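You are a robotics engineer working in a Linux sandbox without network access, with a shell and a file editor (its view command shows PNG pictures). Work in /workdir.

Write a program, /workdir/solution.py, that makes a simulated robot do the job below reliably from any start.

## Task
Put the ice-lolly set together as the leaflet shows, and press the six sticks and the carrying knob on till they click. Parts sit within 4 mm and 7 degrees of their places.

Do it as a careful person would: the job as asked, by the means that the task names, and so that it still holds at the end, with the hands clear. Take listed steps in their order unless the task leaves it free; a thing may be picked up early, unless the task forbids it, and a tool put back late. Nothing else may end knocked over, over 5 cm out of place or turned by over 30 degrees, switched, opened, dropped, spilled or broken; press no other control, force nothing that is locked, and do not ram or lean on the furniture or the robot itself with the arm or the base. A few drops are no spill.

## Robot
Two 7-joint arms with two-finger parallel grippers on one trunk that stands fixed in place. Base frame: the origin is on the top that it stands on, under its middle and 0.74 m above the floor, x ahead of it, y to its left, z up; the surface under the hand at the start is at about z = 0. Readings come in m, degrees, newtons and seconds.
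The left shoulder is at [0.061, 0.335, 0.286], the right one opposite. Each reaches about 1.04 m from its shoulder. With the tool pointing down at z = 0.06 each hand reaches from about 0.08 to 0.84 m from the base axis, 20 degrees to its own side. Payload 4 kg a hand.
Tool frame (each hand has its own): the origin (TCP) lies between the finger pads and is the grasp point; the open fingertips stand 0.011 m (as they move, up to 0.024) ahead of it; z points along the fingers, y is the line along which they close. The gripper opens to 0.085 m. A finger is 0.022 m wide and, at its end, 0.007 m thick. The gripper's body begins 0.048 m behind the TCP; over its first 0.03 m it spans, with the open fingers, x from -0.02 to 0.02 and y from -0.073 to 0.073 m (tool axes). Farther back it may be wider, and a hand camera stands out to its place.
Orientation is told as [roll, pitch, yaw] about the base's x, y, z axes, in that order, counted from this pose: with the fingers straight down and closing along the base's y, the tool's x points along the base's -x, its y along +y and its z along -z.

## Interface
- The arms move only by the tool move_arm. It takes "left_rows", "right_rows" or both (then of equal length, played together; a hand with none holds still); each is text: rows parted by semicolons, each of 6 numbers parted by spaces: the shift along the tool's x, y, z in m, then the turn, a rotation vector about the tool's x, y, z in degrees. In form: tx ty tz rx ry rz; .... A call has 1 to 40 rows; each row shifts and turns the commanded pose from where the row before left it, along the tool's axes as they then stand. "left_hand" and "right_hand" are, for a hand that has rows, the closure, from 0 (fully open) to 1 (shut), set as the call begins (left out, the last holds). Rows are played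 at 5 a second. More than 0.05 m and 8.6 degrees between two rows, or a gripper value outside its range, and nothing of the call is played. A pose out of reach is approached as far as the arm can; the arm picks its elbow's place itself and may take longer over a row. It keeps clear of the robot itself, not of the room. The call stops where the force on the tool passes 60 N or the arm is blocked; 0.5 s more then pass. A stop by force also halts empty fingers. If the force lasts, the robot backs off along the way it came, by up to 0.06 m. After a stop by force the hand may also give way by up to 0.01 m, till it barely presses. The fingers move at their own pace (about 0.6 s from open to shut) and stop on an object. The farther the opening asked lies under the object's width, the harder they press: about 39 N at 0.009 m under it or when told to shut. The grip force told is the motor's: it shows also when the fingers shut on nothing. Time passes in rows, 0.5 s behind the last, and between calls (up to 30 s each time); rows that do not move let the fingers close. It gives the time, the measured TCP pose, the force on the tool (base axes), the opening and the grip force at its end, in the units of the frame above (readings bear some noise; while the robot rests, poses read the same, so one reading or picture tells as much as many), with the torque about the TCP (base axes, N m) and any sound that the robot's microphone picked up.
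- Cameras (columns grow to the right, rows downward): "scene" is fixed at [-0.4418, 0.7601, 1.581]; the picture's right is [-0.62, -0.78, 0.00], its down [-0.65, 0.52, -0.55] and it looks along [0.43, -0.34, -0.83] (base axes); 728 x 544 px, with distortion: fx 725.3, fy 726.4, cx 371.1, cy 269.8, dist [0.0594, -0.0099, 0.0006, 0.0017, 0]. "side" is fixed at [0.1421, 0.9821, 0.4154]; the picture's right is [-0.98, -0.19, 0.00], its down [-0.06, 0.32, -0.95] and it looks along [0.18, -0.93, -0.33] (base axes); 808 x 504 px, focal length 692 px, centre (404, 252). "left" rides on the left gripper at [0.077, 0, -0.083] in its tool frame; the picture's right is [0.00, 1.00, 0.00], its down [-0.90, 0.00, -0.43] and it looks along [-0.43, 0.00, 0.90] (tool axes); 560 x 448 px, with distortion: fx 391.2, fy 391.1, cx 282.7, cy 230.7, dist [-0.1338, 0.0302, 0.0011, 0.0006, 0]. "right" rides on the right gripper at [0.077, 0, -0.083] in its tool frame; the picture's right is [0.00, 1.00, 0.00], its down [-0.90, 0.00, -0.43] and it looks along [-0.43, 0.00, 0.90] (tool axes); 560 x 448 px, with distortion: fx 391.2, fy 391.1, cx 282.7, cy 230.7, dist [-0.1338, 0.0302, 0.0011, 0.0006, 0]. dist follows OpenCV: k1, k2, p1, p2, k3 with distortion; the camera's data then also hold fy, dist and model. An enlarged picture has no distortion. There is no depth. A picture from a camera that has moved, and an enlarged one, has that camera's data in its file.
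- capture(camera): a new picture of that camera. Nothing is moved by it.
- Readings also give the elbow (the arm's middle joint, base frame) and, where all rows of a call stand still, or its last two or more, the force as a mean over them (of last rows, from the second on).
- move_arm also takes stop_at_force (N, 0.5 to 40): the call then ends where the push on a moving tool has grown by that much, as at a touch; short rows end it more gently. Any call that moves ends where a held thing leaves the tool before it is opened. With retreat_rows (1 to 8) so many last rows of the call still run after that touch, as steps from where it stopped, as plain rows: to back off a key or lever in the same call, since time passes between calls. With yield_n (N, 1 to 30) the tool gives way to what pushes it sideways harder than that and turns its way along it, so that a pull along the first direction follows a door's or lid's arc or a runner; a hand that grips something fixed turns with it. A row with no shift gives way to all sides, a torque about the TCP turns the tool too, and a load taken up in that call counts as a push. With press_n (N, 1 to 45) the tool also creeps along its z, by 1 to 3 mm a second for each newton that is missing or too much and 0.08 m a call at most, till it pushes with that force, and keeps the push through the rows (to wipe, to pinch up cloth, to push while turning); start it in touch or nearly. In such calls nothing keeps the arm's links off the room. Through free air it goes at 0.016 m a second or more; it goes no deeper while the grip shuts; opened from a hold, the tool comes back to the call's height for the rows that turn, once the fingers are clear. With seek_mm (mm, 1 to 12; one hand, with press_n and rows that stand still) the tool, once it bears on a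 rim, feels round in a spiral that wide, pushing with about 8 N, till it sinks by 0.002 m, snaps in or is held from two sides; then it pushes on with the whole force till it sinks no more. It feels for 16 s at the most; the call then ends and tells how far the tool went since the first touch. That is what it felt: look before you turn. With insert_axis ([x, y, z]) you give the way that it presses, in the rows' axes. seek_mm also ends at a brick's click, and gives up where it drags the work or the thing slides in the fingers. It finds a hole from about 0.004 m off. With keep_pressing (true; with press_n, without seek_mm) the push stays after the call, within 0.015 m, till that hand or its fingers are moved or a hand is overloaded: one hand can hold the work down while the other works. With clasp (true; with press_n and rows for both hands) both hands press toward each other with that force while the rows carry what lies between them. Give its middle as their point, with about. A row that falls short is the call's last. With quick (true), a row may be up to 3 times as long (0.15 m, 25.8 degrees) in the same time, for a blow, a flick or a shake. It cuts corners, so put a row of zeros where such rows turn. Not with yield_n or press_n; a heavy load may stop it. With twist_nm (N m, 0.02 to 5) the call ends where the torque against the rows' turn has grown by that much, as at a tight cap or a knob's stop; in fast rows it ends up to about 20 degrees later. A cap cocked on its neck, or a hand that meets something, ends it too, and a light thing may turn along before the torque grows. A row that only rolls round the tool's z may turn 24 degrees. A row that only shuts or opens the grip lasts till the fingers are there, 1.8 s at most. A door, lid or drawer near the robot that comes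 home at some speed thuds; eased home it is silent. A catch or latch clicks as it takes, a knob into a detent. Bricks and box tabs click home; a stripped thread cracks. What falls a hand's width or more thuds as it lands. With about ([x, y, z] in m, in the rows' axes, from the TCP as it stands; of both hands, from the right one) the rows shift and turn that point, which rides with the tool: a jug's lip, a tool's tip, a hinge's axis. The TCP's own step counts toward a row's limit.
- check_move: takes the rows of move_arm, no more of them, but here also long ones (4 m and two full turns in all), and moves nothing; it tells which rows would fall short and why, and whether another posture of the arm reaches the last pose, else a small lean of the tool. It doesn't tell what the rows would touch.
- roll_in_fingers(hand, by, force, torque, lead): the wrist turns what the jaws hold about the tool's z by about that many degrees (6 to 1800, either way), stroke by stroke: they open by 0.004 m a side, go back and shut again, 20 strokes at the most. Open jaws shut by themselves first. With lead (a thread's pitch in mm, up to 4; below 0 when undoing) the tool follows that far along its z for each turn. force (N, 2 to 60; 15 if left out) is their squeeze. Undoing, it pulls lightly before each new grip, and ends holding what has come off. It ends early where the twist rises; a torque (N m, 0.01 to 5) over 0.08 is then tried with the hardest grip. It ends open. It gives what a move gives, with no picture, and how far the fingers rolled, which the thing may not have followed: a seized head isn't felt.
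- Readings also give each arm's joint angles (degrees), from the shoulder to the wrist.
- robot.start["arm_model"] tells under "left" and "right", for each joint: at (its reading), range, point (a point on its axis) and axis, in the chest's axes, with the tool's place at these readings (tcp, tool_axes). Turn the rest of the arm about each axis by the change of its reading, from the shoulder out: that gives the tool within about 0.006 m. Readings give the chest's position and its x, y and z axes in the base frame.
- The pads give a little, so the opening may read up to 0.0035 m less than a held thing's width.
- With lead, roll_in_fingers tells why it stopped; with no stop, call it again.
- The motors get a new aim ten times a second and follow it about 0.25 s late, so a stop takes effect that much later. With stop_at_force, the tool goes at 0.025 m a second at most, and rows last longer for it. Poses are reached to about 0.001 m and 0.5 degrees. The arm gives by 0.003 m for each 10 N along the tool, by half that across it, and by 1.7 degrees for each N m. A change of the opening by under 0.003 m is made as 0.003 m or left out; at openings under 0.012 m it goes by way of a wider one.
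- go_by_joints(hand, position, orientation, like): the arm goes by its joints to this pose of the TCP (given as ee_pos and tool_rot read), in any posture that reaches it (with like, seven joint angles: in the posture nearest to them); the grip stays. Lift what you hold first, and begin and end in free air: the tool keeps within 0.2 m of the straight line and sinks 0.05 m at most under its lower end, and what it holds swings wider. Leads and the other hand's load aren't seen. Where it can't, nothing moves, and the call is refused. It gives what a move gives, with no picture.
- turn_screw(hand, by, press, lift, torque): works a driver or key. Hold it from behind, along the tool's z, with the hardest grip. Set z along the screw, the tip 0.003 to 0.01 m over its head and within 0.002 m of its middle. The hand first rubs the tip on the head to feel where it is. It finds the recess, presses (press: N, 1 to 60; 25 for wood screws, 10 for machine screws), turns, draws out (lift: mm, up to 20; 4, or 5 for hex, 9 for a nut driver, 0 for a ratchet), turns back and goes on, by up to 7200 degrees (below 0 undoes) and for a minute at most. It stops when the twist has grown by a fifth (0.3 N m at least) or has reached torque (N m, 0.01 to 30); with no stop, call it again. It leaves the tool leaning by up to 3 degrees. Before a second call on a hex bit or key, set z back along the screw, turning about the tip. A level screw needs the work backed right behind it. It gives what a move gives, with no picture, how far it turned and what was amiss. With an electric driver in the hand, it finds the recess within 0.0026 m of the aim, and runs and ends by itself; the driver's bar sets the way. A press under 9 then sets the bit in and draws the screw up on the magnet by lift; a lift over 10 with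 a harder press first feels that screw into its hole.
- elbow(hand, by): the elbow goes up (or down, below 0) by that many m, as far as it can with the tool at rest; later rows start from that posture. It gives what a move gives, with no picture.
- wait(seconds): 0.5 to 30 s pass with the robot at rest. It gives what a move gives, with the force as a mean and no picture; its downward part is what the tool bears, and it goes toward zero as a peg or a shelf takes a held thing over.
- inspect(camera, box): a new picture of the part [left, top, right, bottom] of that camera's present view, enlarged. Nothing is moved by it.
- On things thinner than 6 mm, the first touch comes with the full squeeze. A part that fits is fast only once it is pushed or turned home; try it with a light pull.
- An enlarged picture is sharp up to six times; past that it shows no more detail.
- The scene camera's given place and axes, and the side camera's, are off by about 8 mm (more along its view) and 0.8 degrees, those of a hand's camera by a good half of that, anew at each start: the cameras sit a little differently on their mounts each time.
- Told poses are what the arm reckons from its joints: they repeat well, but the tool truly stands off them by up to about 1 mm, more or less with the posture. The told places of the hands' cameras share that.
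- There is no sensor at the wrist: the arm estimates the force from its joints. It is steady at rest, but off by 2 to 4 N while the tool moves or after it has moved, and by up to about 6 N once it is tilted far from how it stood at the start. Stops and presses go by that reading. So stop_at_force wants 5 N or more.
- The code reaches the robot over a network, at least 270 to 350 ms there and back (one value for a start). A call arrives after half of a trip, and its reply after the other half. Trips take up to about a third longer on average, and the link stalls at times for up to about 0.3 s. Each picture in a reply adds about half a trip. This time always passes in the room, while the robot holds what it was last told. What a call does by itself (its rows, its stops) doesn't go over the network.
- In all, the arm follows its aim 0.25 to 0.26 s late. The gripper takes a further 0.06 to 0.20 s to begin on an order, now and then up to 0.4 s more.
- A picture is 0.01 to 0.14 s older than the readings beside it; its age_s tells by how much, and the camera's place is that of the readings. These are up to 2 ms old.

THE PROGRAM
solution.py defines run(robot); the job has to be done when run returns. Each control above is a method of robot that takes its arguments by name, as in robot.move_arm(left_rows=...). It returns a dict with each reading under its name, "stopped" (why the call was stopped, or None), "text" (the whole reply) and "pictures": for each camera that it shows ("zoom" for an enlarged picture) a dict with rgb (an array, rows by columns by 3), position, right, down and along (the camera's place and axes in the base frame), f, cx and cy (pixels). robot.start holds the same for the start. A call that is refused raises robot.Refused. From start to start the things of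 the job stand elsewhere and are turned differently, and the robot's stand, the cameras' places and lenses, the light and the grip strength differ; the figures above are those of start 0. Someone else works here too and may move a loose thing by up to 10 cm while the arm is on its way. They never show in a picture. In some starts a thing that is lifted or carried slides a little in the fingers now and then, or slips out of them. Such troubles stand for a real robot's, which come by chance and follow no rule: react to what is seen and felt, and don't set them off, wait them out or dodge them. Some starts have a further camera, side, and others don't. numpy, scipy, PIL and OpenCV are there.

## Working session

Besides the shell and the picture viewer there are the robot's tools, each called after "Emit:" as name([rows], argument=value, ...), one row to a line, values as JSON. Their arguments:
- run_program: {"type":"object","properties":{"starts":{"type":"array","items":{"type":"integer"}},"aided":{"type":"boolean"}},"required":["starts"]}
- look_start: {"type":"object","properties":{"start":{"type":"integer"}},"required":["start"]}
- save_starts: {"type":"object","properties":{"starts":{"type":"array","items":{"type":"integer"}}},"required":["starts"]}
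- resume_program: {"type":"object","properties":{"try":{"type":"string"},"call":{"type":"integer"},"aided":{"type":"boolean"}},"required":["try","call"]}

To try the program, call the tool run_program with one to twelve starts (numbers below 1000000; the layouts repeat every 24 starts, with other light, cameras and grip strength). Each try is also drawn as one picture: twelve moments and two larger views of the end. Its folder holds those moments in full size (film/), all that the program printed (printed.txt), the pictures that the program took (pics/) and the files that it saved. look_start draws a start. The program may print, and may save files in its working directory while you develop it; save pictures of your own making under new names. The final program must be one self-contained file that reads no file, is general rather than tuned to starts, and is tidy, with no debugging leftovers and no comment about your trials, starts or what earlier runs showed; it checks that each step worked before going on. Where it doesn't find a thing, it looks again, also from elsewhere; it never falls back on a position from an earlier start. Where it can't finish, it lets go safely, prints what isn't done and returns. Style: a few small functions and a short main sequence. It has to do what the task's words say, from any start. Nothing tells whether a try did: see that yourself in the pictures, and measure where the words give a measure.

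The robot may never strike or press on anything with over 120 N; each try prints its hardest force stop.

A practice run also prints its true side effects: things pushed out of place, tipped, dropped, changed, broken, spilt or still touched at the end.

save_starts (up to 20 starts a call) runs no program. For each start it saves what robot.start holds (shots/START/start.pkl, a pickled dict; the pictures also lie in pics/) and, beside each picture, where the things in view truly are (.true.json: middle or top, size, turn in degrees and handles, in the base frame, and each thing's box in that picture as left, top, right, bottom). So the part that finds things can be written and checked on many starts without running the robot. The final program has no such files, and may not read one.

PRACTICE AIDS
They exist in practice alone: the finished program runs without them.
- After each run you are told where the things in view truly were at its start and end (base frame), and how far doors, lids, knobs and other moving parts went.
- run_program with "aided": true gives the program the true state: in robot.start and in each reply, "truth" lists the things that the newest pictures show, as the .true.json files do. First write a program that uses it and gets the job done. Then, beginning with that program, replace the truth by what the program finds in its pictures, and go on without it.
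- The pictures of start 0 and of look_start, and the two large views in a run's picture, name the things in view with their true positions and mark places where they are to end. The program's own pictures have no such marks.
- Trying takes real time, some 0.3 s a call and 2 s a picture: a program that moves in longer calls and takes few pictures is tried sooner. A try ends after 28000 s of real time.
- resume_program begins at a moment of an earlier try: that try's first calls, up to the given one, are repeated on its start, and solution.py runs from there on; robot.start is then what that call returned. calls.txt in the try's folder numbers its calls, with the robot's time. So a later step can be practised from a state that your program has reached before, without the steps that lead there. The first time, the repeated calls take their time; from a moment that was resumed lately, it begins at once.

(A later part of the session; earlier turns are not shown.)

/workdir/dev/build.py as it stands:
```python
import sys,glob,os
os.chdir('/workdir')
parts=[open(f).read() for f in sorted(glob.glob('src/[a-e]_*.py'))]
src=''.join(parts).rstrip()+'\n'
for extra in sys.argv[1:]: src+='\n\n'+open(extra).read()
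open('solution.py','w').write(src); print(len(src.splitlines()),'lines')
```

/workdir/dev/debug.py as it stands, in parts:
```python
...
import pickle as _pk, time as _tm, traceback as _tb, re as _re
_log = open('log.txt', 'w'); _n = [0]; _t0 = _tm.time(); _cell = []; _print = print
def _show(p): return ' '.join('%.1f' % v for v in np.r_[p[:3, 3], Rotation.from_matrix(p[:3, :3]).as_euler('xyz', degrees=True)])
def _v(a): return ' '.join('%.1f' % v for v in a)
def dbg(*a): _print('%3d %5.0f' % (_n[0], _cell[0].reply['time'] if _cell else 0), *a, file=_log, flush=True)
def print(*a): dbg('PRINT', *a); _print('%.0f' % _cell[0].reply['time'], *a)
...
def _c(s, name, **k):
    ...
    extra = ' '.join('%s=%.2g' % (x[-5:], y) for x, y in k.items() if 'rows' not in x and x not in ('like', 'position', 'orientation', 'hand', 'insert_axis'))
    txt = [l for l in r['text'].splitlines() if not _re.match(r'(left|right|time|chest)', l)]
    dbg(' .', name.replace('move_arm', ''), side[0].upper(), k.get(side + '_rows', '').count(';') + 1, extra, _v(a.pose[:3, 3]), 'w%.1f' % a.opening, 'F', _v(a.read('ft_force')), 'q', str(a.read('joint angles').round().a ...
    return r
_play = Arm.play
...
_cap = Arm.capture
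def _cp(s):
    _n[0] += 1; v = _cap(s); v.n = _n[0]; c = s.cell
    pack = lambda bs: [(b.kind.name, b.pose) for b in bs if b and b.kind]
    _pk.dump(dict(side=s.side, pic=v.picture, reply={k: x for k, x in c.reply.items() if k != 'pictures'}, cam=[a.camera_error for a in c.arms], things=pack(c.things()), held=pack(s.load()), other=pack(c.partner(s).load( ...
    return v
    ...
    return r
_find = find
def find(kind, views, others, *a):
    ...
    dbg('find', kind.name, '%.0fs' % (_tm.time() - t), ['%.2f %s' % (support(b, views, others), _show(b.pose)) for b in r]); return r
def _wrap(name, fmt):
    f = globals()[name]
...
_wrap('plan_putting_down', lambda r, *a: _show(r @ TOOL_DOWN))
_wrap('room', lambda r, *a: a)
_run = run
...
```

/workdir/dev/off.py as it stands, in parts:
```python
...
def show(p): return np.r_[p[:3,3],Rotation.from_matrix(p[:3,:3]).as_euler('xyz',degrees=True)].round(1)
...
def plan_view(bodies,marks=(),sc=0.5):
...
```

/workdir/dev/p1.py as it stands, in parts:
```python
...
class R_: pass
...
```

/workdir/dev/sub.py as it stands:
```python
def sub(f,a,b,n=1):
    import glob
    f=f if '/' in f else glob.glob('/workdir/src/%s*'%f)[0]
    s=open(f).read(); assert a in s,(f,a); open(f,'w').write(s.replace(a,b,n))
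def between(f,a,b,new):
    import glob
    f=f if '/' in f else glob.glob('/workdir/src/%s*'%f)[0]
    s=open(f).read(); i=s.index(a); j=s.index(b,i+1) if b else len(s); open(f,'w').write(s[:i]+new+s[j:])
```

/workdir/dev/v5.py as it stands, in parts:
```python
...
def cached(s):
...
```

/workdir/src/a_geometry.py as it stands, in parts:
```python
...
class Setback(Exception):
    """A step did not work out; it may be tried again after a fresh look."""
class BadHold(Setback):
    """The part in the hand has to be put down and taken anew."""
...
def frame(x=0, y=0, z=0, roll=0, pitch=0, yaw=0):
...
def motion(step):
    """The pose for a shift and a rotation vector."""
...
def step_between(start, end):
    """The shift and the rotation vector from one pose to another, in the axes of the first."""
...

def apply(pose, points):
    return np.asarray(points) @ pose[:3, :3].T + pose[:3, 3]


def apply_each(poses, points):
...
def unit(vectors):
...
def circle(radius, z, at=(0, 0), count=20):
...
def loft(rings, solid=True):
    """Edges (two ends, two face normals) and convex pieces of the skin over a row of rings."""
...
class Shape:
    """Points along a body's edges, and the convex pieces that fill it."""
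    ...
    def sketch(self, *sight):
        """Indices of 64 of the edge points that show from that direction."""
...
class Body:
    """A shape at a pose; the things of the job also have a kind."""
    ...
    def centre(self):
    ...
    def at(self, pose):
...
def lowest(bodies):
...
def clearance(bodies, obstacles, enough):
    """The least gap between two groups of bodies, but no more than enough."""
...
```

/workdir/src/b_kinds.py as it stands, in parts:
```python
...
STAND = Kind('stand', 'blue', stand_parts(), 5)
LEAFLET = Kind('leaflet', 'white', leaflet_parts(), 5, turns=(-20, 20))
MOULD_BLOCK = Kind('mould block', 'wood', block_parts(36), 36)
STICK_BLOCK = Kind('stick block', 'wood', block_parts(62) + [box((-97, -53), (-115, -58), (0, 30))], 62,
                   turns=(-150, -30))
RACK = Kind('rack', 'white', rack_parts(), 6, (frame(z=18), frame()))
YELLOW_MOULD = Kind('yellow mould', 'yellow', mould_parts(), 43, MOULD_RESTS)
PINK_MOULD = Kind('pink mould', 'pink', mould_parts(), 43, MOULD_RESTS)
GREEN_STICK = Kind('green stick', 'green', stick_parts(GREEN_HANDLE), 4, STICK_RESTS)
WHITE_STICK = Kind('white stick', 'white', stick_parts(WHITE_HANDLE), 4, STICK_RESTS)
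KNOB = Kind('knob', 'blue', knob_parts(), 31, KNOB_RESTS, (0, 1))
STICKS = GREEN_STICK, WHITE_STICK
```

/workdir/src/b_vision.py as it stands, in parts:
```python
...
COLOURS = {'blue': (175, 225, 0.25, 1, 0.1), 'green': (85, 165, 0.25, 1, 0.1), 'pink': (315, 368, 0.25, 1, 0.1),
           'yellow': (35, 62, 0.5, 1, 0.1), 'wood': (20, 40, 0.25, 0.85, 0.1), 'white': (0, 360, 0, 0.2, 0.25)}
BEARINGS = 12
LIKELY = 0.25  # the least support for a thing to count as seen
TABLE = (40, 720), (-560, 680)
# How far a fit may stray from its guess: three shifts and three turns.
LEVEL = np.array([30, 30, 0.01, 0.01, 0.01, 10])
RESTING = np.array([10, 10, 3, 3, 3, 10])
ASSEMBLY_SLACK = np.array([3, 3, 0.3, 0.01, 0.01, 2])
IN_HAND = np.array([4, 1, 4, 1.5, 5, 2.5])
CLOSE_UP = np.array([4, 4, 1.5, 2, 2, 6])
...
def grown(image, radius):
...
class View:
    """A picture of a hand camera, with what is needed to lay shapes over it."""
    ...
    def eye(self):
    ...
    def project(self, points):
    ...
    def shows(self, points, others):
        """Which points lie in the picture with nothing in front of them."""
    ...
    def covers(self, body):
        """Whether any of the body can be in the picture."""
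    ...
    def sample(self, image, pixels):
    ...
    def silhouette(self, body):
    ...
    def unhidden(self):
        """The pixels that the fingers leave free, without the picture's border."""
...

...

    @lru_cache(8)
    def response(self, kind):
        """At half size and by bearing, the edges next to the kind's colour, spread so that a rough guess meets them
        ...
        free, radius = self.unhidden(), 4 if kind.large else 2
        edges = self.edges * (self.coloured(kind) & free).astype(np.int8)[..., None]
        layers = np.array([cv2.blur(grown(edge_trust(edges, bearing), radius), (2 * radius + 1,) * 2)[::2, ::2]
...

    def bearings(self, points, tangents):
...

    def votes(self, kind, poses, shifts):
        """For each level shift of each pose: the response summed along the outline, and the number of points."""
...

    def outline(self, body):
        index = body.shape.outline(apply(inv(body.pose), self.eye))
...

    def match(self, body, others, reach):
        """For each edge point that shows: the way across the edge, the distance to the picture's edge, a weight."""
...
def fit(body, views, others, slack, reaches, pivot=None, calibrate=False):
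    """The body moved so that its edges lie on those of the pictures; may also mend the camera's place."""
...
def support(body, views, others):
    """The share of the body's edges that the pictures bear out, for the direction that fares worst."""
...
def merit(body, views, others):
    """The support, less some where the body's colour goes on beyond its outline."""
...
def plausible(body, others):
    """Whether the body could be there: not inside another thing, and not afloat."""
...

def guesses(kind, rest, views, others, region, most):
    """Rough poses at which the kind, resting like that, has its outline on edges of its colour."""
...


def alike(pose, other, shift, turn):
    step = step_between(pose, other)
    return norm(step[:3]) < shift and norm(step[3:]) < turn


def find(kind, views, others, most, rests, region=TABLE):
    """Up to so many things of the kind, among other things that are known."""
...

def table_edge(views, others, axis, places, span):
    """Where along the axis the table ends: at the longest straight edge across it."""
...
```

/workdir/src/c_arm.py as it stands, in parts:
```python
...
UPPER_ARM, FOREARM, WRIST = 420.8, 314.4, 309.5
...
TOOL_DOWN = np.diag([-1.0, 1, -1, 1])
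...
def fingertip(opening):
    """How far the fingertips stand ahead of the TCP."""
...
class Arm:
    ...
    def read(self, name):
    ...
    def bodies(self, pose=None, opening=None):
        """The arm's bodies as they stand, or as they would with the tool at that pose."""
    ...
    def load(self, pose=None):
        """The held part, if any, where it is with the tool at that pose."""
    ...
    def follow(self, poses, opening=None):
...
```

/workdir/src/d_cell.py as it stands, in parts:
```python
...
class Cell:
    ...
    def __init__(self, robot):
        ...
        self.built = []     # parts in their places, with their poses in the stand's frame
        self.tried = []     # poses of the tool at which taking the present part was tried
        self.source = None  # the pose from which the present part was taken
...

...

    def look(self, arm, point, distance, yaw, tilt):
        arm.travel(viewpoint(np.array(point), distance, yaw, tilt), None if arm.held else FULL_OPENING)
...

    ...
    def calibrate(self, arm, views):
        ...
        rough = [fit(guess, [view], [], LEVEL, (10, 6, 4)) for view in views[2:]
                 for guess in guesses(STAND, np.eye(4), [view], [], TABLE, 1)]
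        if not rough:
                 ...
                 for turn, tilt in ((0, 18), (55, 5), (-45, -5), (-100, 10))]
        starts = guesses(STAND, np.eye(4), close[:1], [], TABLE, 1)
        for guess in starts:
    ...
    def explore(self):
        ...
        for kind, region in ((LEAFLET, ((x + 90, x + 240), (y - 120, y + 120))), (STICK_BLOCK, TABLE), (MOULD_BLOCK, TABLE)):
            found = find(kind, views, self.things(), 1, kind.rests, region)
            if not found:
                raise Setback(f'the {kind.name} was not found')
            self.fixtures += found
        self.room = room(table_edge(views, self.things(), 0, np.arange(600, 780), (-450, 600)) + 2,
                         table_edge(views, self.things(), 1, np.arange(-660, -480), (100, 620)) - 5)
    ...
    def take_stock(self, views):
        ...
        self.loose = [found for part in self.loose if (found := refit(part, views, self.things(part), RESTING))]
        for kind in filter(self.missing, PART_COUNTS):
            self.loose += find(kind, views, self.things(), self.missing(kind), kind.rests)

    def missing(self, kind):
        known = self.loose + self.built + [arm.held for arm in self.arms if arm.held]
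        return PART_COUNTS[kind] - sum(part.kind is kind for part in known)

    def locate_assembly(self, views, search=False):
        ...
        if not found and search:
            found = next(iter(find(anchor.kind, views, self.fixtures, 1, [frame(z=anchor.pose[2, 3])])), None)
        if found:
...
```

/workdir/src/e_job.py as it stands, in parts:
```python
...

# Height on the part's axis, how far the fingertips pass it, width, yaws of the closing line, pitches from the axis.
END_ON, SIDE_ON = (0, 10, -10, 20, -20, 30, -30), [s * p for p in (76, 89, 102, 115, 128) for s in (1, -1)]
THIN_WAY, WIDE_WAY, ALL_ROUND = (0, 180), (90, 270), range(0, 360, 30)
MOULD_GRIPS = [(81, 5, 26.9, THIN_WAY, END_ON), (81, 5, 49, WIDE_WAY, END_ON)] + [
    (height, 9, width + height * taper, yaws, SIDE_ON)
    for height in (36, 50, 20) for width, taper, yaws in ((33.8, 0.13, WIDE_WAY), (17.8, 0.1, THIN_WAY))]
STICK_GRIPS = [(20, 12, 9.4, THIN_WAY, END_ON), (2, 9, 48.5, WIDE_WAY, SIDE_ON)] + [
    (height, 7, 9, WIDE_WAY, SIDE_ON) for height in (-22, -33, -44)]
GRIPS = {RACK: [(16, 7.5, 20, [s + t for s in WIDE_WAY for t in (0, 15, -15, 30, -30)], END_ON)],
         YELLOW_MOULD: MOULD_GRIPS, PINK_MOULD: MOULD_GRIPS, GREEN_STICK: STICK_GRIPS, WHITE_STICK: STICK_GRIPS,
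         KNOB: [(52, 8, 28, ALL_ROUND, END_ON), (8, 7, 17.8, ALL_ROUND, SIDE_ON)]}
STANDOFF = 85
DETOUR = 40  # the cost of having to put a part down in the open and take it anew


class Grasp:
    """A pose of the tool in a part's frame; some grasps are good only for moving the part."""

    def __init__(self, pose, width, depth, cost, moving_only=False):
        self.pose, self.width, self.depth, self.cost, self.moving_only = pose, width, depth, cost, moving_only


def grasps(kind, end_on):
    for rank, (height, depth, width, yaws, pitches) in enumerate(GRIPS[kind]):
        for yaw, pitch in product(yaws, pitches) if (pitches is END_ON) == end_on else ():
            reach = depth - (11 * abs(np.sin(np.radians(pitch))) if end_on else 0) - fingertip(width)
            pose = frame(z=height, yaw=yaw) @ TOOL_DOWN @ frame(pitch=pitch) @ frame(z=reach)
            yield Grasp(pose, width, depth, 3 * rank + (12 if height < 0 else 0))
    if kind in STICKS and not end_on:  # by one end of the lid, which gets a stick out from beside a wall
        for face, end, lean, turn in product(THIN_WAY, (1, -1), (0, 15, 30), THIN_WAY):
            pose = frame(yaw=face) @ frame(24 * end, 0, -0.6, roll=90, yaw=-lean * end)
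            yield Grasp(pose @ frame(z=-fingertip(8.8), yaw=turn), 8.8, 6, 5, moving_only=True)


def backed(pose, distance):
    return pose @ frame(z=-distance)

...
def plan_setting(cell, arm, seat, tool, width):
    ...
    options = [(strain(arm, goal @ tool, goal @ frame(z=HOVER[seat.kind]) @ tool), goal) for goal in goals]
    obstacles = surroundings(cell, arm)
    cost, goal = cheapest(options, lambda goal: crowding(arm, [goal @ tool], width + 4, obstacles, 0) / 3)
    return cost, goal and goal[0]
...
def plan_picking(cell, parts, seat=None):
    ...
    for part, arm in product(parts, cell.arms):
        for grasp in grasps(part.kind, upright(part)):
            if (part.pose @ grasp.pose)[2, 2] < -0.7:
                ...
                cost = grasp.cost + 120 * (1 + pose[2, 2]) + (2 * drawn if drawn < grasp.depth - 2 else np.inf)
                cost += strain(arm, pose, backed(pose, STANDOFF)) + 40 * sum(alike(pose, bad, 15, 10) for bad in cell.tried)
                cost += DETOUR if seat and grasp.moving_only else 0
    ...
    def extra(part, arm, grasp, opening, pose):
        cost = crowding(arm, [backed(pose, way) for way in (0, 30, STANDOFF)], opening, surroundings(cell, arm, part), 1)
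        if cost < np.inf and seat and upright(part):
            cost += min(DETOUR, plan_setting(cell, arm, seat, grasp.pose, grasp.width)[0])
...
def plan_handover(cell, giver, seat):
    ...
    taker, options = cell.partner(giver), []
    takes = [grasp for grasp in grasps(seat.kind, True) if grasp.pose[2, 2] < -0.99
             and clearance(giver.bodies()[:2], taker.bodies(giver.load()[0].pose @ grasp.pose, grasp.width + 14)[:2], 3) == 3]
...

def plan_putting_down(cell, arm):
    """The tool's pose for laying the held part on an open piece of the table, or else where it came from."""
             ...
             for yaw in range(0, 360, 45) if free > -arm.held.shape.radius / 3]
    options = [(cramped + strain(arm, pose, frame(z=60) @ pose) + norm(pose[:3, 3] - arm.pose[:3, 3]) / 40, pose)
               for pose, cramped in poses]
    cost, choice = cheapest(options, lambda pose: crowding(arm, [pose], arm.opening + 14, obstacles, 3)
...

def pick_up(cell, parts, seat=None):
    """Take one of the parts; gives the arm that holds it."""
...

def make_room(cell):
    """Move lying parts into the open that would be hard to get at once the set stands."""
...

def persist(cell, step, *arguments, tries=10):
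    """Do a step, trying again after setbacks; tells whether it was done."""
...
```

```bash
cd /workdir; python3 - <<'E'
import sys; sys.path.insert(0,'dev')
from sub import *
# ---- vision
sub('b_v', "TABLE = (40, 720), (-560, 680)\n", "TABLE = (40, 720), (-590, 680)\n")
sub('b_v', "IN_HAND = np.array([4, 1, 4, 1.5, 5, 2.5])", "FALLEN = np.array([10, 10, 10, 15, 15, 15])\nIN_HAND = np.array([4, 1, 4, 1.5, 8, 2.5])")
between('b_v', "    @lru_cache(8)\n    def response", "        edges = self.edges * (self", '''    def without(self, bodies):
        """A copy of the view in which the edges and colours of these things are rubbed out."""
        view, edges = copy(self), np.zeros(self.size[::-1], np.uint8)
        for body in (body for body in bodies if body.kind and self.covers(body)):
            points = apply(body.pose, body.shape.points[body.shape.outline(apply(inv(body.pose), self.eye), 4000)])
            columns, rows = self.project(points[self.shows(points, [])]).round().astype(int).T
            edges[rows, columns] = 1
            if body.kind is LEAFLET or body.kind.colour != 'white':
                bits = 255 if body.kind is LEAFLET else 1 << list(COLOURS).index(body.kind.colour)
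                view.colours = view.colours & ~(grown(self.silhouette(body), 5) * np.uint8(bits))
        view.edges = self.edges * (1 - grown(edges, 3)).astype(np.int8)[..., None]
        return view

    @lru_cache(8)
    def response(self, kind, radius):
        """At half size and by bearing, the edges next to the kind's colour, spread so that a rough guess meets them
        (64 stands for none, 0 for out of sight); and at full size, where the kind might be at all."""
        free = self.unhidden()
''')
between('b_v', "    def votes(", "    def outline(self, body)", '''    def votes(self, kind, layers, poses, shifts):
        """For each shift of each pose: the response summed along the outline, and the number of points."""
        sights = unit(apply_each(inv(poses), self.eye[None])[:, 0] - kind.shape.centre)
        index = np.array([kind.shape.sketch(*sight) for sight in np.round(7 * sights).tolist()])
        points = apply_each(poses, kind.shape.points[index])
        tangents = apply_each(poses, kind.shape.points[index] + kind.shape.tangents[index]) - points
        layer = np.round(self.bearings(points, tangents) * BEARINGS / np.pi).astype(np.int32) % BEARINGS
        base, *moved = (self.project(points + step) / 2 for step in np.eye(4, 3, k=-1))
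        column, row = (np.clip(np.c_[np.ones(len(shifts)), shifts].astype(np.float32) @ np.float32(
            [base[..., i] + 0.5, *((each - base)[..., i] for each in moved)]).reshape(4, -1), 0, layers.shape[2 - i] - 1)
            .astype(np.int32) for i in (0, 1))
        values = layers.take((layer.ravel() * layers.shape[1] + row) * layers.shape[2] + column).reshape(-1, *index.shape)
        count = np.count_nonzero(values, 2)
        return (values.sum(2, dtype=np.int32) - 64 * count) / 100, count

''')
between('b_v', "def guesses(", "def table_edge", '''def guesses(kind, poses, views, others, region, stride, most):
    """Of these poses, shifted over the region, those that put the kind's outline on edges of its colour."""
    spots = np.stack(np.meshgrid(*(np.arange(*limits, stride) for limits in region)), -1).reshape(-1, 3)
    mark = apply_each(poses, np.array([kind.mark])).mean(0)
    layers, masks = zip(*(view.response(kind, stride // 2) for view in views))
    likely = np.array([view.sample(mask, view.project(spots + mark)) for view, mask in zip(views, masks)])
    spots, likely = spots[likely.any(0)], likely[:, likely.any(0)]
    shown = np.array([view.shows(spots + mark, others) for view in views])
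    keep = shown.any(0) & (2 * (likely & shown).sum(0) >= shown.sum(0))
    spots, shown = spots[keep], shown[:, keep]
    tiles = np.unique(spots // (12 * stride), axis=0, return_inverse=True)[1].ravel()
    results = []
    for tile, first in product(np.unique(tiles), range(0, len(poses), 100)):
        group, batch = spots[tiles == tile], poses[first:first + 100]
        middle, tally = group.mean(0), np.zeros((2, len(group), len(batch)))
        for view, response, sees in zip(views, layers, shown[:, tiles == tile]):
            if sees.any():
                tally[:, sees] += view.votes(kind, response, frame(*middle) @ batch, (group - middle)[sees])
        scores = tally[0] / (tally[1] + 30)
        results += [(scores[:, i].max(), frame(*group[scores[:, i].argmax()]) @ batch[i]) for i in np.argsort(-scores.max(0))[:8]]
    chosen = []
    for _, pose in sorted(results, key=lambda result: -result[0]):
        if len(chosen) < most and not any(alike(pose, other.pose, 3 * stride, 3 * stride) for other in chosen):
            chosen.append(Body(kind.shape, pose, kind))
    return chosen


def resting_guesses(kind, rest, views, others, region, most):
    stride = 8 if kind.large else 4
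    turns = kind.turns if rest[2, 2] > 0.99 else (0, 360)
    width = norm(apply(rest, kind.shape.points)[:, :2], axis=1).max()
    poses = np.array([frame(yaw=yaw) @ rest for yaw in np.arange(*turns, 100 * stride / width)])
    return guesses(kind, poses, views, others, (*region, (0, 1)), stride, most)


def resting_fits(kind, views, others, most, rests, region=TABLE):
    """Places where things of the kind may rest in one of those ways."""
    slack, reaches = (LEVEL, (10, 7, 4, 2, 1.5)) if kind.large else (RESTING, (5, 4, 3, 2, 1.5))
    return [fit(guess, views, others, slack, reaches)
            for rest in rests for guess in resting_guesses(kind, rest, views, others, region, 4 + 4 * most)]


def fallen_fits(kind, views, others, most):
    """Places where things of the kind may have come to lie in any way at all, on or against other things."""
    step, steepest, spin = (8, 41, 6) if kind.large else (13, 181, 30)
    poses = np.array([frame(pitch=tilt, yaw=heading) @ frame(yaw=turn - heading) @ frame(z=-kind.mark[2])
                      for tilt in range(0, steepest, step) for turn in np.arange(*kind.turns, spin)
                      for heading in np.linspace(0, 360, int(360 / step * np.sin(np.radians(tilt))) + 1, endpoint=False)])
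    rough = guesses(kind, poses, [view.without(others) for view in views], others, (*TABLE, (8, 150)),
                    8 if kind.large else 6, 20 + 20 * most)
    return [fit(guess, views, others, FALLEN, (8, 6, 5, 4, 3, 2, 1.5)) for guess in rough]


def best_of(fits, views, others, most=1):
    """Up to so many of the fits that the pictures bear out and that can all be true."""
    found = []
    for body in sorted(fits, key=lambda body: -merit(body, views, others)):
        if len(found) < most and plausible(body, others + found) and support(body, views, others + found) > LIKELY:
            found.append(body)
    return found


def find(kind, views, others, rests, region=TABLE):
    """The likeliest thing of the kind that rests in one of those ways, or None."""
    return next(iter(best_of(resting_fits(kind, views, others, 1, rests, region), views, others)), None)


def refit(body, views, others, slack, pivot=None):
    """The best of several fits from around the body's last known pose, or None if it is not seen there."""
    pivot = frame(*body.centre) if pivot is None else pivot
    nudges = [np.zeros(6)] + [times * np.eye(6)[i] * min(1.5 * slack[i], 5 if i < 3 else 9)
                              for i in np.flatnonzero(slack >= 3) for times in (1, -1, 2, -2)[:4 if slack[i] >= 8 else 2]]
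    fits = [fit(body.at(pivot @ motion(nudge) @ inv(pivot) @ body.pose), views, others, slack,
                (4, 3, 2, 1.2, 0.8), pivot) for nudge in nudges]
    best = fits[np.argmax([merit(each, views, others) - 0.02 * nudge.any() for each, nudge in zip(fits, nudges)])]
    if body.kind is KNOB:  # it is round, so a turn about its axis means nothing
        best = best.at(best.pose @ frame(yaw=-step_between(body.pose, best.pose)[5]))
    return best if support(best, views, others) > LIKELY else None


''')
sub('a_', "def apply(pose, points):", '''def alike(pose, other, shift, turn):
    step = step_between(pose, other)
    return norm(step[:3]) < shift and norm(step[3:]) < turn


def apply(pose, points):''')
# ---- cell
sub('d_', "guesses(STAND, np.eye(4), [view], [], TABLE, 1)", "resting_guesses(STAND, np.eye(4), [view], [], TABLE, 1)")
sub('d_', "guesses(STAND, np.eye(4), close[:1], [], TABLE, 1)", "resting_guesses(STAND, np.eye(4), close[:1], [], TABLE, 1)")
sub('d_', "found = find(kind, views, self.things(), 1, kind.rests, region)", "found = find(kind, views, self.things(), kind.rests, region)")
sub('d_', "            self.fixtures += found\n", "            self.fixtures.append(found)\n")
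sub('d_', "found = next(iter(find(anchor.kind, views, self.fixtures, 1, [frame(z=anchor.pose[2, 3])])), None)", "found = find(anchor.kind, views, self.fixtures, [frame(z=anchor.pose[2, 3])])")
between('d_', "        for kind in filter(self.missing", "    def missing", '''        for kind in filter(self.missing, PART_COUNTS):
            others, count = self.things(), self.missing(kind)
            fits = resting_fits(kind, views, others, count, kind.rests)
            fits += fallen_fits(kind, views, others, count) if self.surveys else []
            self.loose += best_of(fits, views, others, count)

''')
# ---- grasps
between('e_', "# Height on the part's axis", "STANDOFF = 85", '''# Height on the part's axis, how far the fingertips pass it, width, yaws of the closing line, pitches from the axis.
# A part held end on can be set in; one held side on can be passed to the other hand; other grips only move it.
END_ON, SIDE_ON, FROM_ABOVE, FROM_BELOW = ([sign * pitch for pitch in pitches for sign in (1, -1)[:1 + (0 < pitch < 180)]]
    for pitches in ((0, 10, 20, 30), (76, 89, 102, 115, 128), range(0, 101, 20), range(80, 181, 20)))
THIN_WAY, WIDE_WAY, ALL_ROUND = (0, 180), (90, 270), range(0, 360, 30)
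MOULD_GRIPS = [(81, 5, 26.9, THIN_WAY, END_ON), (81, 5, 49, WIDE_WAY, END_ON)] + [
    (height, 9, width + height * taper, yaws, SIDE_ON)
    for height in (36, 50, 20) for width, taper, yaws in ((33.8, 0.13, WIDE_WAY), (17.8, 0.1, THIN_WAY))] + [
    (78, 7, 26.9, THIN_WAY, FROM_ABOVE), (78, 7, 49, WIDE_WAY, FROM_ABOVE),
    (15, 9, 19.8, THIN_WAY, FROM_BELOW), (15, 9, 36, WIDE_WAY, FROM_BELOW)]
STICK_GRIPS = [(20, 12, 9.4, THIN_WAY, END_ON), (2, 9, 48.5, WIDE_WAY, SIDE_ON)] + [
    (height, 7, 9, WIDE_WAY, SIDE_ON) for height in (-22, -33, -44)] + [
    (22, 7, 9.4, THIN_WAY, FROM_ABOVE), (2, 9, 48.5, WIDE_WAY, FROM_ABOVE), (2, 9, 48.5, WIDE_WAY, FROM_BELOW),
    (-38, 7, 9, WIDE_WAY, FROM_BELOW), (-38, 7, 2.4, THIN_WAY, FROM_BELOW)]
GRIPS = {RACK: [(16, 7.5, 20, [s + t for s in WIDE_WAY for t in (0, 15, -15, 30, -30)], END_ON)],
         YELLOW_MOULD: MOULD_GRIPS, PINK_MOULD: MOULD_GRIPS, GREEN_STICK: STICK_GRIPS, WHITE_STICK: STICK_GRIPS,
         KNOB: [(52, 8, 28, ALL_ROUND, END_ON), (8, 7, 17.8, ALL_ROUND, SIDE_ON),
                (52, 6, 28, ALL_ROUND, FROM_ABOVE), (8, 7, 17.8, ALL_ROUND, FROM_BELOW)]}
''')
between('e_', "class Grasp:", "def backed(", '''class Grasp:
    """A pose of the tool in a part's frame."""

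    def __init__(self, pose, width, depth, cost, pitches=None):
        self.pose, self.width, self.depth, self.cost = pose, width, depth, cost
        self.end_on, self.moving_only = pitches is END_ON, pitches not in (END_ON, SIDE_ON)


def grasps(kind):
    for rank, (height, depth, width, yaws, pitches) in enumerate(GRIPS[kind]):
        for yaw, pitch in product(yaws, pitches):
            reach = depth - (11 * abs(np.sin(np.radians(pitch))) if pitches is END_ON else 0) - fingertip(width)
            pose = frame(z=height, yaw=yaw) @ TOOL_DOWN @ frame(pitch=pitch) @ frame(z=reach)
            yield Grasp(pose, width, depth, 3 * rank + (12 if height < 0 else 0), pitches)
    if kind in STICKS:  # by one end of the lid, which gets a stick out from beside a wall
        for face, end, lean, turn in product(THIN_WAY, (1, -1), (0, 15, 30), THIN_WAY):
            pose = frame(yaw=face) @ frame(24 * end, 0, -0.6, roll=90, yaw=-lean * end)
            yield Grasp(pose @ frame(z=-fingertip(8.8), yaw=turn), 8.8, 6, 5)


''')
sub('e_', "for grasp in grasps(part.kind, upright(part)):", "for grasp in grasps(part.kind):")
sub('e_', "if cost < np.inf and seat and upright(part):", "if cost < np.inf and seat and grasp.end_on:")
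sub('e_', "for grasp in grasps(seat.kind, True) if grasp.pose[2, 2] < -0.99", "for grasp in grasps(seat.kind) if grasp.end_on and grasp.pose[2, 2] < -0.99")
between('e_', "def plan_putting_down(", "    obstacles = surroundings(cell, arm)\n    spots", '''def laying_pose(arm):
    """The tool's pose, no more than slightly tilted, that has the held part on the table as near a rest as can be."""
    kind = arm.held.kind
    rests = [(order / 10, rest @ frame(yaw=yaw) @ inv(arm.held.pose)) for order, rest in enumerate(kind.rests)
             for yaw in (range(0, 360, 15) if kind is KNOB else THIN_WAY)]
    tool = min(rests, key=lambda each: each[0] + each[1][2, 2])[1]
    excess = max(0, np.degrees(np.arccos(-tool[2, 2].clip(-1, 1))) - 40)
    tool = motion([0, 0, 0, *excess * unit(np.cross(tool[:3, 2], (0, 0, -1)))]) @ tool
    return frame(*-arm.load(tool)[0].centre[:2], -lowest(arm.load(tool) + arm.bodies(tool)[:1])) @ tool


def plan_putting_down(cell, arm):
    """The tool's pose for laying the held part on an open piece of the table, or else where it came from."""
    tool = laying_pose(arm)
''')
sub('e_', "norm(pose[:3, 3] - arm.pose[:3, 3]) / 40, pose)", "norm(pose[:3, 3] - arm.pose[:3, 3]) / 40\n                + cell.misgiving(pose), pose)")
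sub('e_', "40 * sum(alike(pose, bad, 15, 10) for bad in cell.tried)", "cell.misgiving(pose)")
sub('d_', "    def look(self", '''    def misgiving(self, pose):
        """The cost of trying a pose of the tool once more."""
        return 40 * sum(norm(pose[:3, 3] - other[:3, 3]) < 15 and alike(pose, other, 15, 10) for other in self.tried)

    def look(self''')
sub('d_', "poses of the tool at which taking the present part was tried", "poses of the tool at which the present part was taken or laid down")
between('e_', "def pick_up(", "def make_room(", '''def look_closely(cell, arm, part):
    """Bring a loose part's pose up to date before the fingers go for it; gives it as it is now."""
    views = [arm.capture()]
    cell.loose.remove(part)
    seen = refit(part, views, cell.things(), CLOSE_UP)
    if not seen or support(seen, views, cell.things()) < SURE:
        near = [(place - 70, place + 70) for place in part.centre[:2]]
        fits = ([seen] if seen else []) + resting_fits(part.kind, views, cell.things(), 1, part.kind.rests, near)
        seen = max(fits, key=lambda each: merit(each, views, cell.things()) + 0.06 * (each is seen), default=None)
    if not seen or support(seen, views, cell.things()) < LIKELY:
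        raise Setback(f'the {part.kind.name} is not where it was')
    cell.loose.append(seen)
    if not alike(seen.pose, part.pose, 15, 20):
        raise Setback(f'the {part.kind.name} lies otherwise than it seemed')
    return seen


def pick_up(cell, parts, seat=None):
    """Take one of the parts, for a seat or just to move it; gives the arm that holds it."""
    for arm in cell.arms:
        if arm.held:
            put_down(cell, arm)
    cost, choice = plan_picking(cell, parts, seat)
    if cost == np.inf:
        cell.loose = [part for part in cell.loose if part not in parts]
        raise Setback(f'no {parts[0].kind.name} can be taken hold of')
    part, arm, grasp, opening, pose = choice
    cell.partner(arm).go_home()
    cell.tried.append(pose)
    arm.travel(backed(pose, STANDOFF), opening + 25)
    part = look_closely(cell, arm, part)
    close_in(arm, part, gripping_pose(part, grasp), grasp.width, opening)
    cell.loose.remove(part)
    cell.source = part.pose
    arm.follow(plan_lifting(cell, arm))
    if seat and grasp.moving_only:
        raise BadHold(f'the {part.kind.name} has to be laid down in the open first')
    return arm


def put_down(cell, arm):
    """Lay the held part on an open piece of the table."""
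    pose = plan_putting_down(cell, arm)
    cell.partner(arm).go_home()
    cell.tried.append(pose)
    arm.travel(frame(z=35) @ pose)
    arm.feel(frame(z=-1) @ pose)
    cell.loose += arm.load(pose)
    arm.withdraw(14)


''')
sub('b_v', "LIKELY = 0.25  # the least support for a thing to count as seen", "LIKELY, SURE = 0.25, 0.48  # the least support for a thing to count as seen, and as beyond doubt")
sub('e_', "def persist(cell, step, *arguments, tries=10):", "def persist(cell, step, *arguments, tries=14):")
between('dev/debug.py', "_find = find", "def _wrap(", '''_best = best_of
def best_of(fits, views, others, *a):
    r = _best(fits, views, others, *a)
    if fits: dbg('best', fits[0].kind.name, 'v%d' % views[0].n, ['%.2f %s' % (support(b, views, others), _show(b.pose)) for b in r])
    return r
''')
sub('dev/debug.py', "_wrap('room'", "_wrap('fallen_fits', lambda r, *a: len(r))\n_wrap('room'")
sub('dev/debug.py', "'ey%.0f' % (a.read('elbow')[1] * 1000), ' | '.join(txt))", "'ey%.0f' % (a.read('elbow')[1] * 1000), ' | '.join(txt))\n    if 'truth' in r: _truth.update({i: t for i, t in enumerate(r['truth'])})")
sub('dev/debug.py', "_print = print\n", "_print = print; _truth = {}\n")
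sub('dev/debug.py', "if not _re.match(r'(left|right|time|chest)', l)", "if not _re.match(r'(left|right|time|chest|head)', l)")
sub('dev/debug.py', "    if 'truth' in r: _truth.update({i: t for i, t in enumerate(r['truth'])})\n", "")
sub('dev/debug.py', "v = _cap(s); v.n", "r = s.cell.robot.capture(camera=s.side); v = View(r['pictures'][s.side], s); v.n")
sub('dev/debug.py', "_pk.dump(dict(side=s.side,", "_pk.dump(dict(truth=r.get('truth'), fix=[b.pose for b in c.fixtures], side=s.side,")
E
cat dev/v5.py | head -30; export OMP_NUM_THREADS=1 OPENBLAS_NUM_THREADS=1; (timeout 500 python3 dev/v6.py 0 3 5 11 &  timeout 500 python3 dev/p1.py; wait)
```

```text
from off import *
K={k.name:k for k in NAMES.values()}
def cached(s):
    c,vs=load(sorted(glob.glob(f'runs/008_start{s}'))[-1]); ce,out=pickle.load(open(f'v/c{s}.pkl','rb'))
    for a,e in zip(c.arms,ce): a.camera_error=e
    return c,vs,[Body(K[n].shape,p,K[n]) for n,p,t in out if t],[Body(K[n].shape,p,K[n]) for n,p,t in out if not t]
def crop(v,b,others,half=55):
    im=draw(v,[b],others,2); u=(v.project(b.centre[None])[0]*2).astype(int); im=np.pad(im,((300,300),(300,300),(0,0)))
    u=u.clip(0,[1120,896]); return cv2.resize(im[u[1]+300-2*half:u[1]+300+2*half,u[0]+300-2*half:u[0]+300+2*half],(200,200))
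if __name__=='__main__':
    ims=[];lab=[]
    for s in range(12):
        c,vs,good,bad=cached(s); sv=[v for v in vs if v.tag=='survey']
        for b in bad:
            sc=support(b,sv,good)
            if sc>.36:
                v=max(sv,key=lambda v:support(b,[v],good)); ims.append(crop(v,b,good)); lab.append('%d %s %.2f z%d'%(s,b.kind.name,sc,b.pose[2,3]))
    mont(ims[:40],'v/a.png',8,labels=lab); print(len(ims))
0 12s 
1 12s gsL w48+14 t1 c3 H 1s
0 explore 29s MB 186 14 blk -90 []
2 9s 
3 11s wsR w9+14 t13 c14 aside10 DOWN(546,-362) 1s
4 11s **no green stick
3 explore 29s MB 232 14 blk -90 ['white stick e145 s0.56 m0.56 [ 387. -338.   14.]']
5 11s EARLY green stick 65>13 w48.5
6 12s EARLY white stick inf>18 w8.8; ymR w40+8 t11 c2 H 1s; gsR w9+14 t13 c15 aside10 H 1s; wsR w9+14 t12 c17 aside10 H 0s
5 explore 26s MB 238 14 blk -90 ['pink mould e4 s0.74 m0.74 [627. 393.  40.]']
7 8s 
8 8s 
9 11s gsL w48+14 t14 c3 H 1s
11 explore 29s MB 241 14 blk -90 ['yellow mould e2 s0.39 m0.38 [281. 492.  10.]']
10 10s wsR w9+14 t13 c30 DOWN(546,-362) 1s
11 13s gsR w9+14 t11 c30 DOWN(261,-406) 1s
```

```bash
cd /workdir; export OMP_NUM_THREADS=1 OPENBLAS_NUM_THREADS=1; cat > dev/p4.py <<'E'
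from p1 import *
c0,vs,good,bad=cached(4); print([(b.kind.name,b.centre.round()) for b in good if b.kind in STICKS])
E
python3 dev/p4.py; python3 - <<'E'
import json,glob
print(json.dumps(json.load(open(glob.glob('/workdir/shots/3/pics/*scene*.true.json')[0]))['things'][-3:])[:900])
E
```

```text
[('green stick', array([ 321., -355.,   15.])), ('green stick', array([462., -41.,  13.])), ('green stick', array([ 470., -412.,   14.])), ('white stick', array([ 549., -253.,   15.])), ('white stick', array([ 375., -251.,   54.])), ('white stick', array([ 148., -132.,   15.]))]
[{"name": "carrying knob", "centre": [0.311, -0.125, 0.061], "size": [0.028, 0.028, 0.062], "yaw": -90.0, "tilt": 0, "foot_top_z": [0.03, 0.092], "box": [443, 157, 459, 188]}, {"name": "leaflet", "centre": [0.608, 0.083, 0.133], "size": [0.42, 0.193, 0.265], "yaw": -89.0, "tilt": 0, "foot_top_z": [0.0, 0.265], "box": [145, 74, 351, 338]}, {"name": "stick block", "centre": [0.378, -0.2, 0.031], "size": [0.224, 0.173, 0.062], "yaw": -90.0, "tilt": 0, "foot_top_z": [0.0, 0.062], "box": [369, 106, 460, 206]}]
```

```bash
cd /workdir; export OMP_NUM_THREADS=1 OPENBLAS_NUM_THREADS=1; cat > dev/p4.py <<'E'
from p1 import *
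s=4
c0,vs,good,bad=cached(s); R_.start=c0.reply; c=Cell(R_); c.stand=good[0]
c.fixtures=[b for b in good if b.kind in(LEAFLET,MOULD_BLOCK,STICK_BLOCK)]; c.loose=[b for b in good if b.kind in PART_COUNTS]
c.room=room(702,-580)
for part in [b for b in c.loose if b.kind is GREEN_STICK]:
    cost,ch=plan_picking(c,[part]); print(show(part.pose),cost)
    if cost==np.inf:
        out=[]
        for arm in c.arms:
          for g in grasps(part.kind):
            if (part.pose@g.pose)[2,2]<-.7:
                pose=gripping_pose(part,g)
                if strain(arm,pose,backed(pose,85))<np.inf:
                    ob=surroundings(c,arm,part); r=min((clearance([b],[o],14),i,o.kind.name if o.kind else '?') for w in (0,30,85) for i,b in enumerate(arm.bodies(backed(pose,w),g.width+8)) for o in ob)
                    out.append((round(r[0],1),r[1:],arm.side,g.width,round(norm(step_between(part.pose@g.pose,pose)[:3]),1),round(np.degrees(np.arccos(-pose[2,2])))))
        for o in sorted(out)[::-1][:8]: print(o)
        print([(b.kind.name,show(b.pose)) for b in c.fixtures])
        cv2.imwrite('v/a.png',plan_view(c.things(),[part],.8)[...,::-1])
E
python3 dev/p4.py
```

```text
[ 317.1 -350.1   13.4  102.4   -0.8 -139.8] inf
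(np.float64(-4.9), (3, '?'), 'right', 9, np.float64(0.0), 26)
(np.float64(-7.7), (0, 'stick block'), 'right', 9, np.float64(0.0), 13)
(np.float64(-7.7), (0, 'stick block'), 'right', 9, np.float64(0.0), 13)
(np.float64(-9.6), (0, 'stick block'), 'right', 9, np.float64(0.0), 18)
(np.float64(-10.6), (0, 'stick block'), 'left', 48.5, np.float64(2.7), 26)
(np.float64(-10.6), (0, 'stick block'), 'left', 48.5, np.float64(2.7), 26)
(np.float64(-10.8), (0, 'stick block'), 'right', 9, np.float64(0.0), 26)
(np.float64(-10.8), (0, 'stick block'), 'left', 8.8, np.float64(0.0), 12)
[('leaflet', array([502.9,  16.3,  -0. ,  -0. ,  -0. ,   0.1])), ('stick block', array([ 405.6, -250.7,   -0. ,   -0. ,   -0. ,  -90.1])), ('mould block', array([392.7, 310.8,  -0. ,   0. ,  -0. ,  91.9]))]
[457.6 -46.5  12.1 101.7   0.4 -36.6] 13.34619321427063
[ 476.2 -414.6   12.7  101.6    0.3   66.9] 7.366027221214468
```

```bash
cd /workdir; export OMP_NUM_THREADS=1 OPENBLAS_NUM_THREADS=1; python3 - <<'E'
import sys; sys.path.insert(0,'dev')
from sub import *
between('c_', "LIMBS = ", "WRIST_SHAPE", '''LIMBS = [Shape([loft([circle(62, -50, count=8), circle(radius, length + 45, count=8)])], 25)
         for length, radius in ((UPPER_ARM, 62), (FOREARM, 48))]
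''')
E
python3 dev/p4.py | head -5
cat > dev/t_drop.py <<'E'

def run(robot):
    """dev: lets most parts fall at awkward places, then surveys"""
    import random
    cell = Cell(robot); rnd = random.Random(int(1e5 * abs(robot.start['left_ee_pos'][1] + robot.start['right_ee_pos'][0])))
    persist(cell, get_ready, tries=3)
    def one(cell, kind):
        parts = [p for p in cell.loose if p.kind is kind]
        arm = pick_up(cell, parts)
        for _ in range(40):
            b = rnd.choice([cell.stand] + cell.fixtures[1:3] * 2 + [p for p in cell.loose if p.kind is RACK])
            c = b.centre[:2] + [rnd.uniform(-75, 75), rnd.uniform(-120, 120)]
            pose = frame(*c, rnd.uniform(150, 220), rnd.uniform(-25, 25), rnd.uniform(-25, 25), rnd.uniform(100, 260)) @ TOOL_DOWN
            if arm.reaches(pose) and clearance(arm.bodies(pose) + arm.load(pose), surroundings(cell, arm), 25) == 25: break
        else: return
        arm.travel(pose); arm.let_go(40); arm.go_home()
    for kind in [WHITE_STICK, GREEN_STICK, YELLOW_MOULD, PINK_MOULD, KNOB]:
        persist(cell, one, kind, tries=2)
    persist(cell, recover, False)
    cell.surveys += 1; views = []
    for arm in cell.arms:
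        cell.partner(arm).go_home(); views += cell.survey_with(arm)
    dbg('SURVEY', views[0].n)
    print([v.n for v in views])
E
python3 dev/build.py dev/debug.py dev/t_drop.py
```

```text
[ 317.1 -350.1   13.4  102.4   -0.8 -139.8] inf
(np.float64(-1.4), (3, '?'), 'left', 8.8, np.float64(0.0), 12)
(np.float64(-1.4), (3, '?'), 'left', 8.8, np.float64(0.0), 12)
(np.float64(-4.6), (0, 'stick block'), 'right', 9, np.float64(0.0), 26)
(np.float64(-7.7), (0, 'stick block'), 'right', 9, np.float64(0.0), 13)
1521 lines
```

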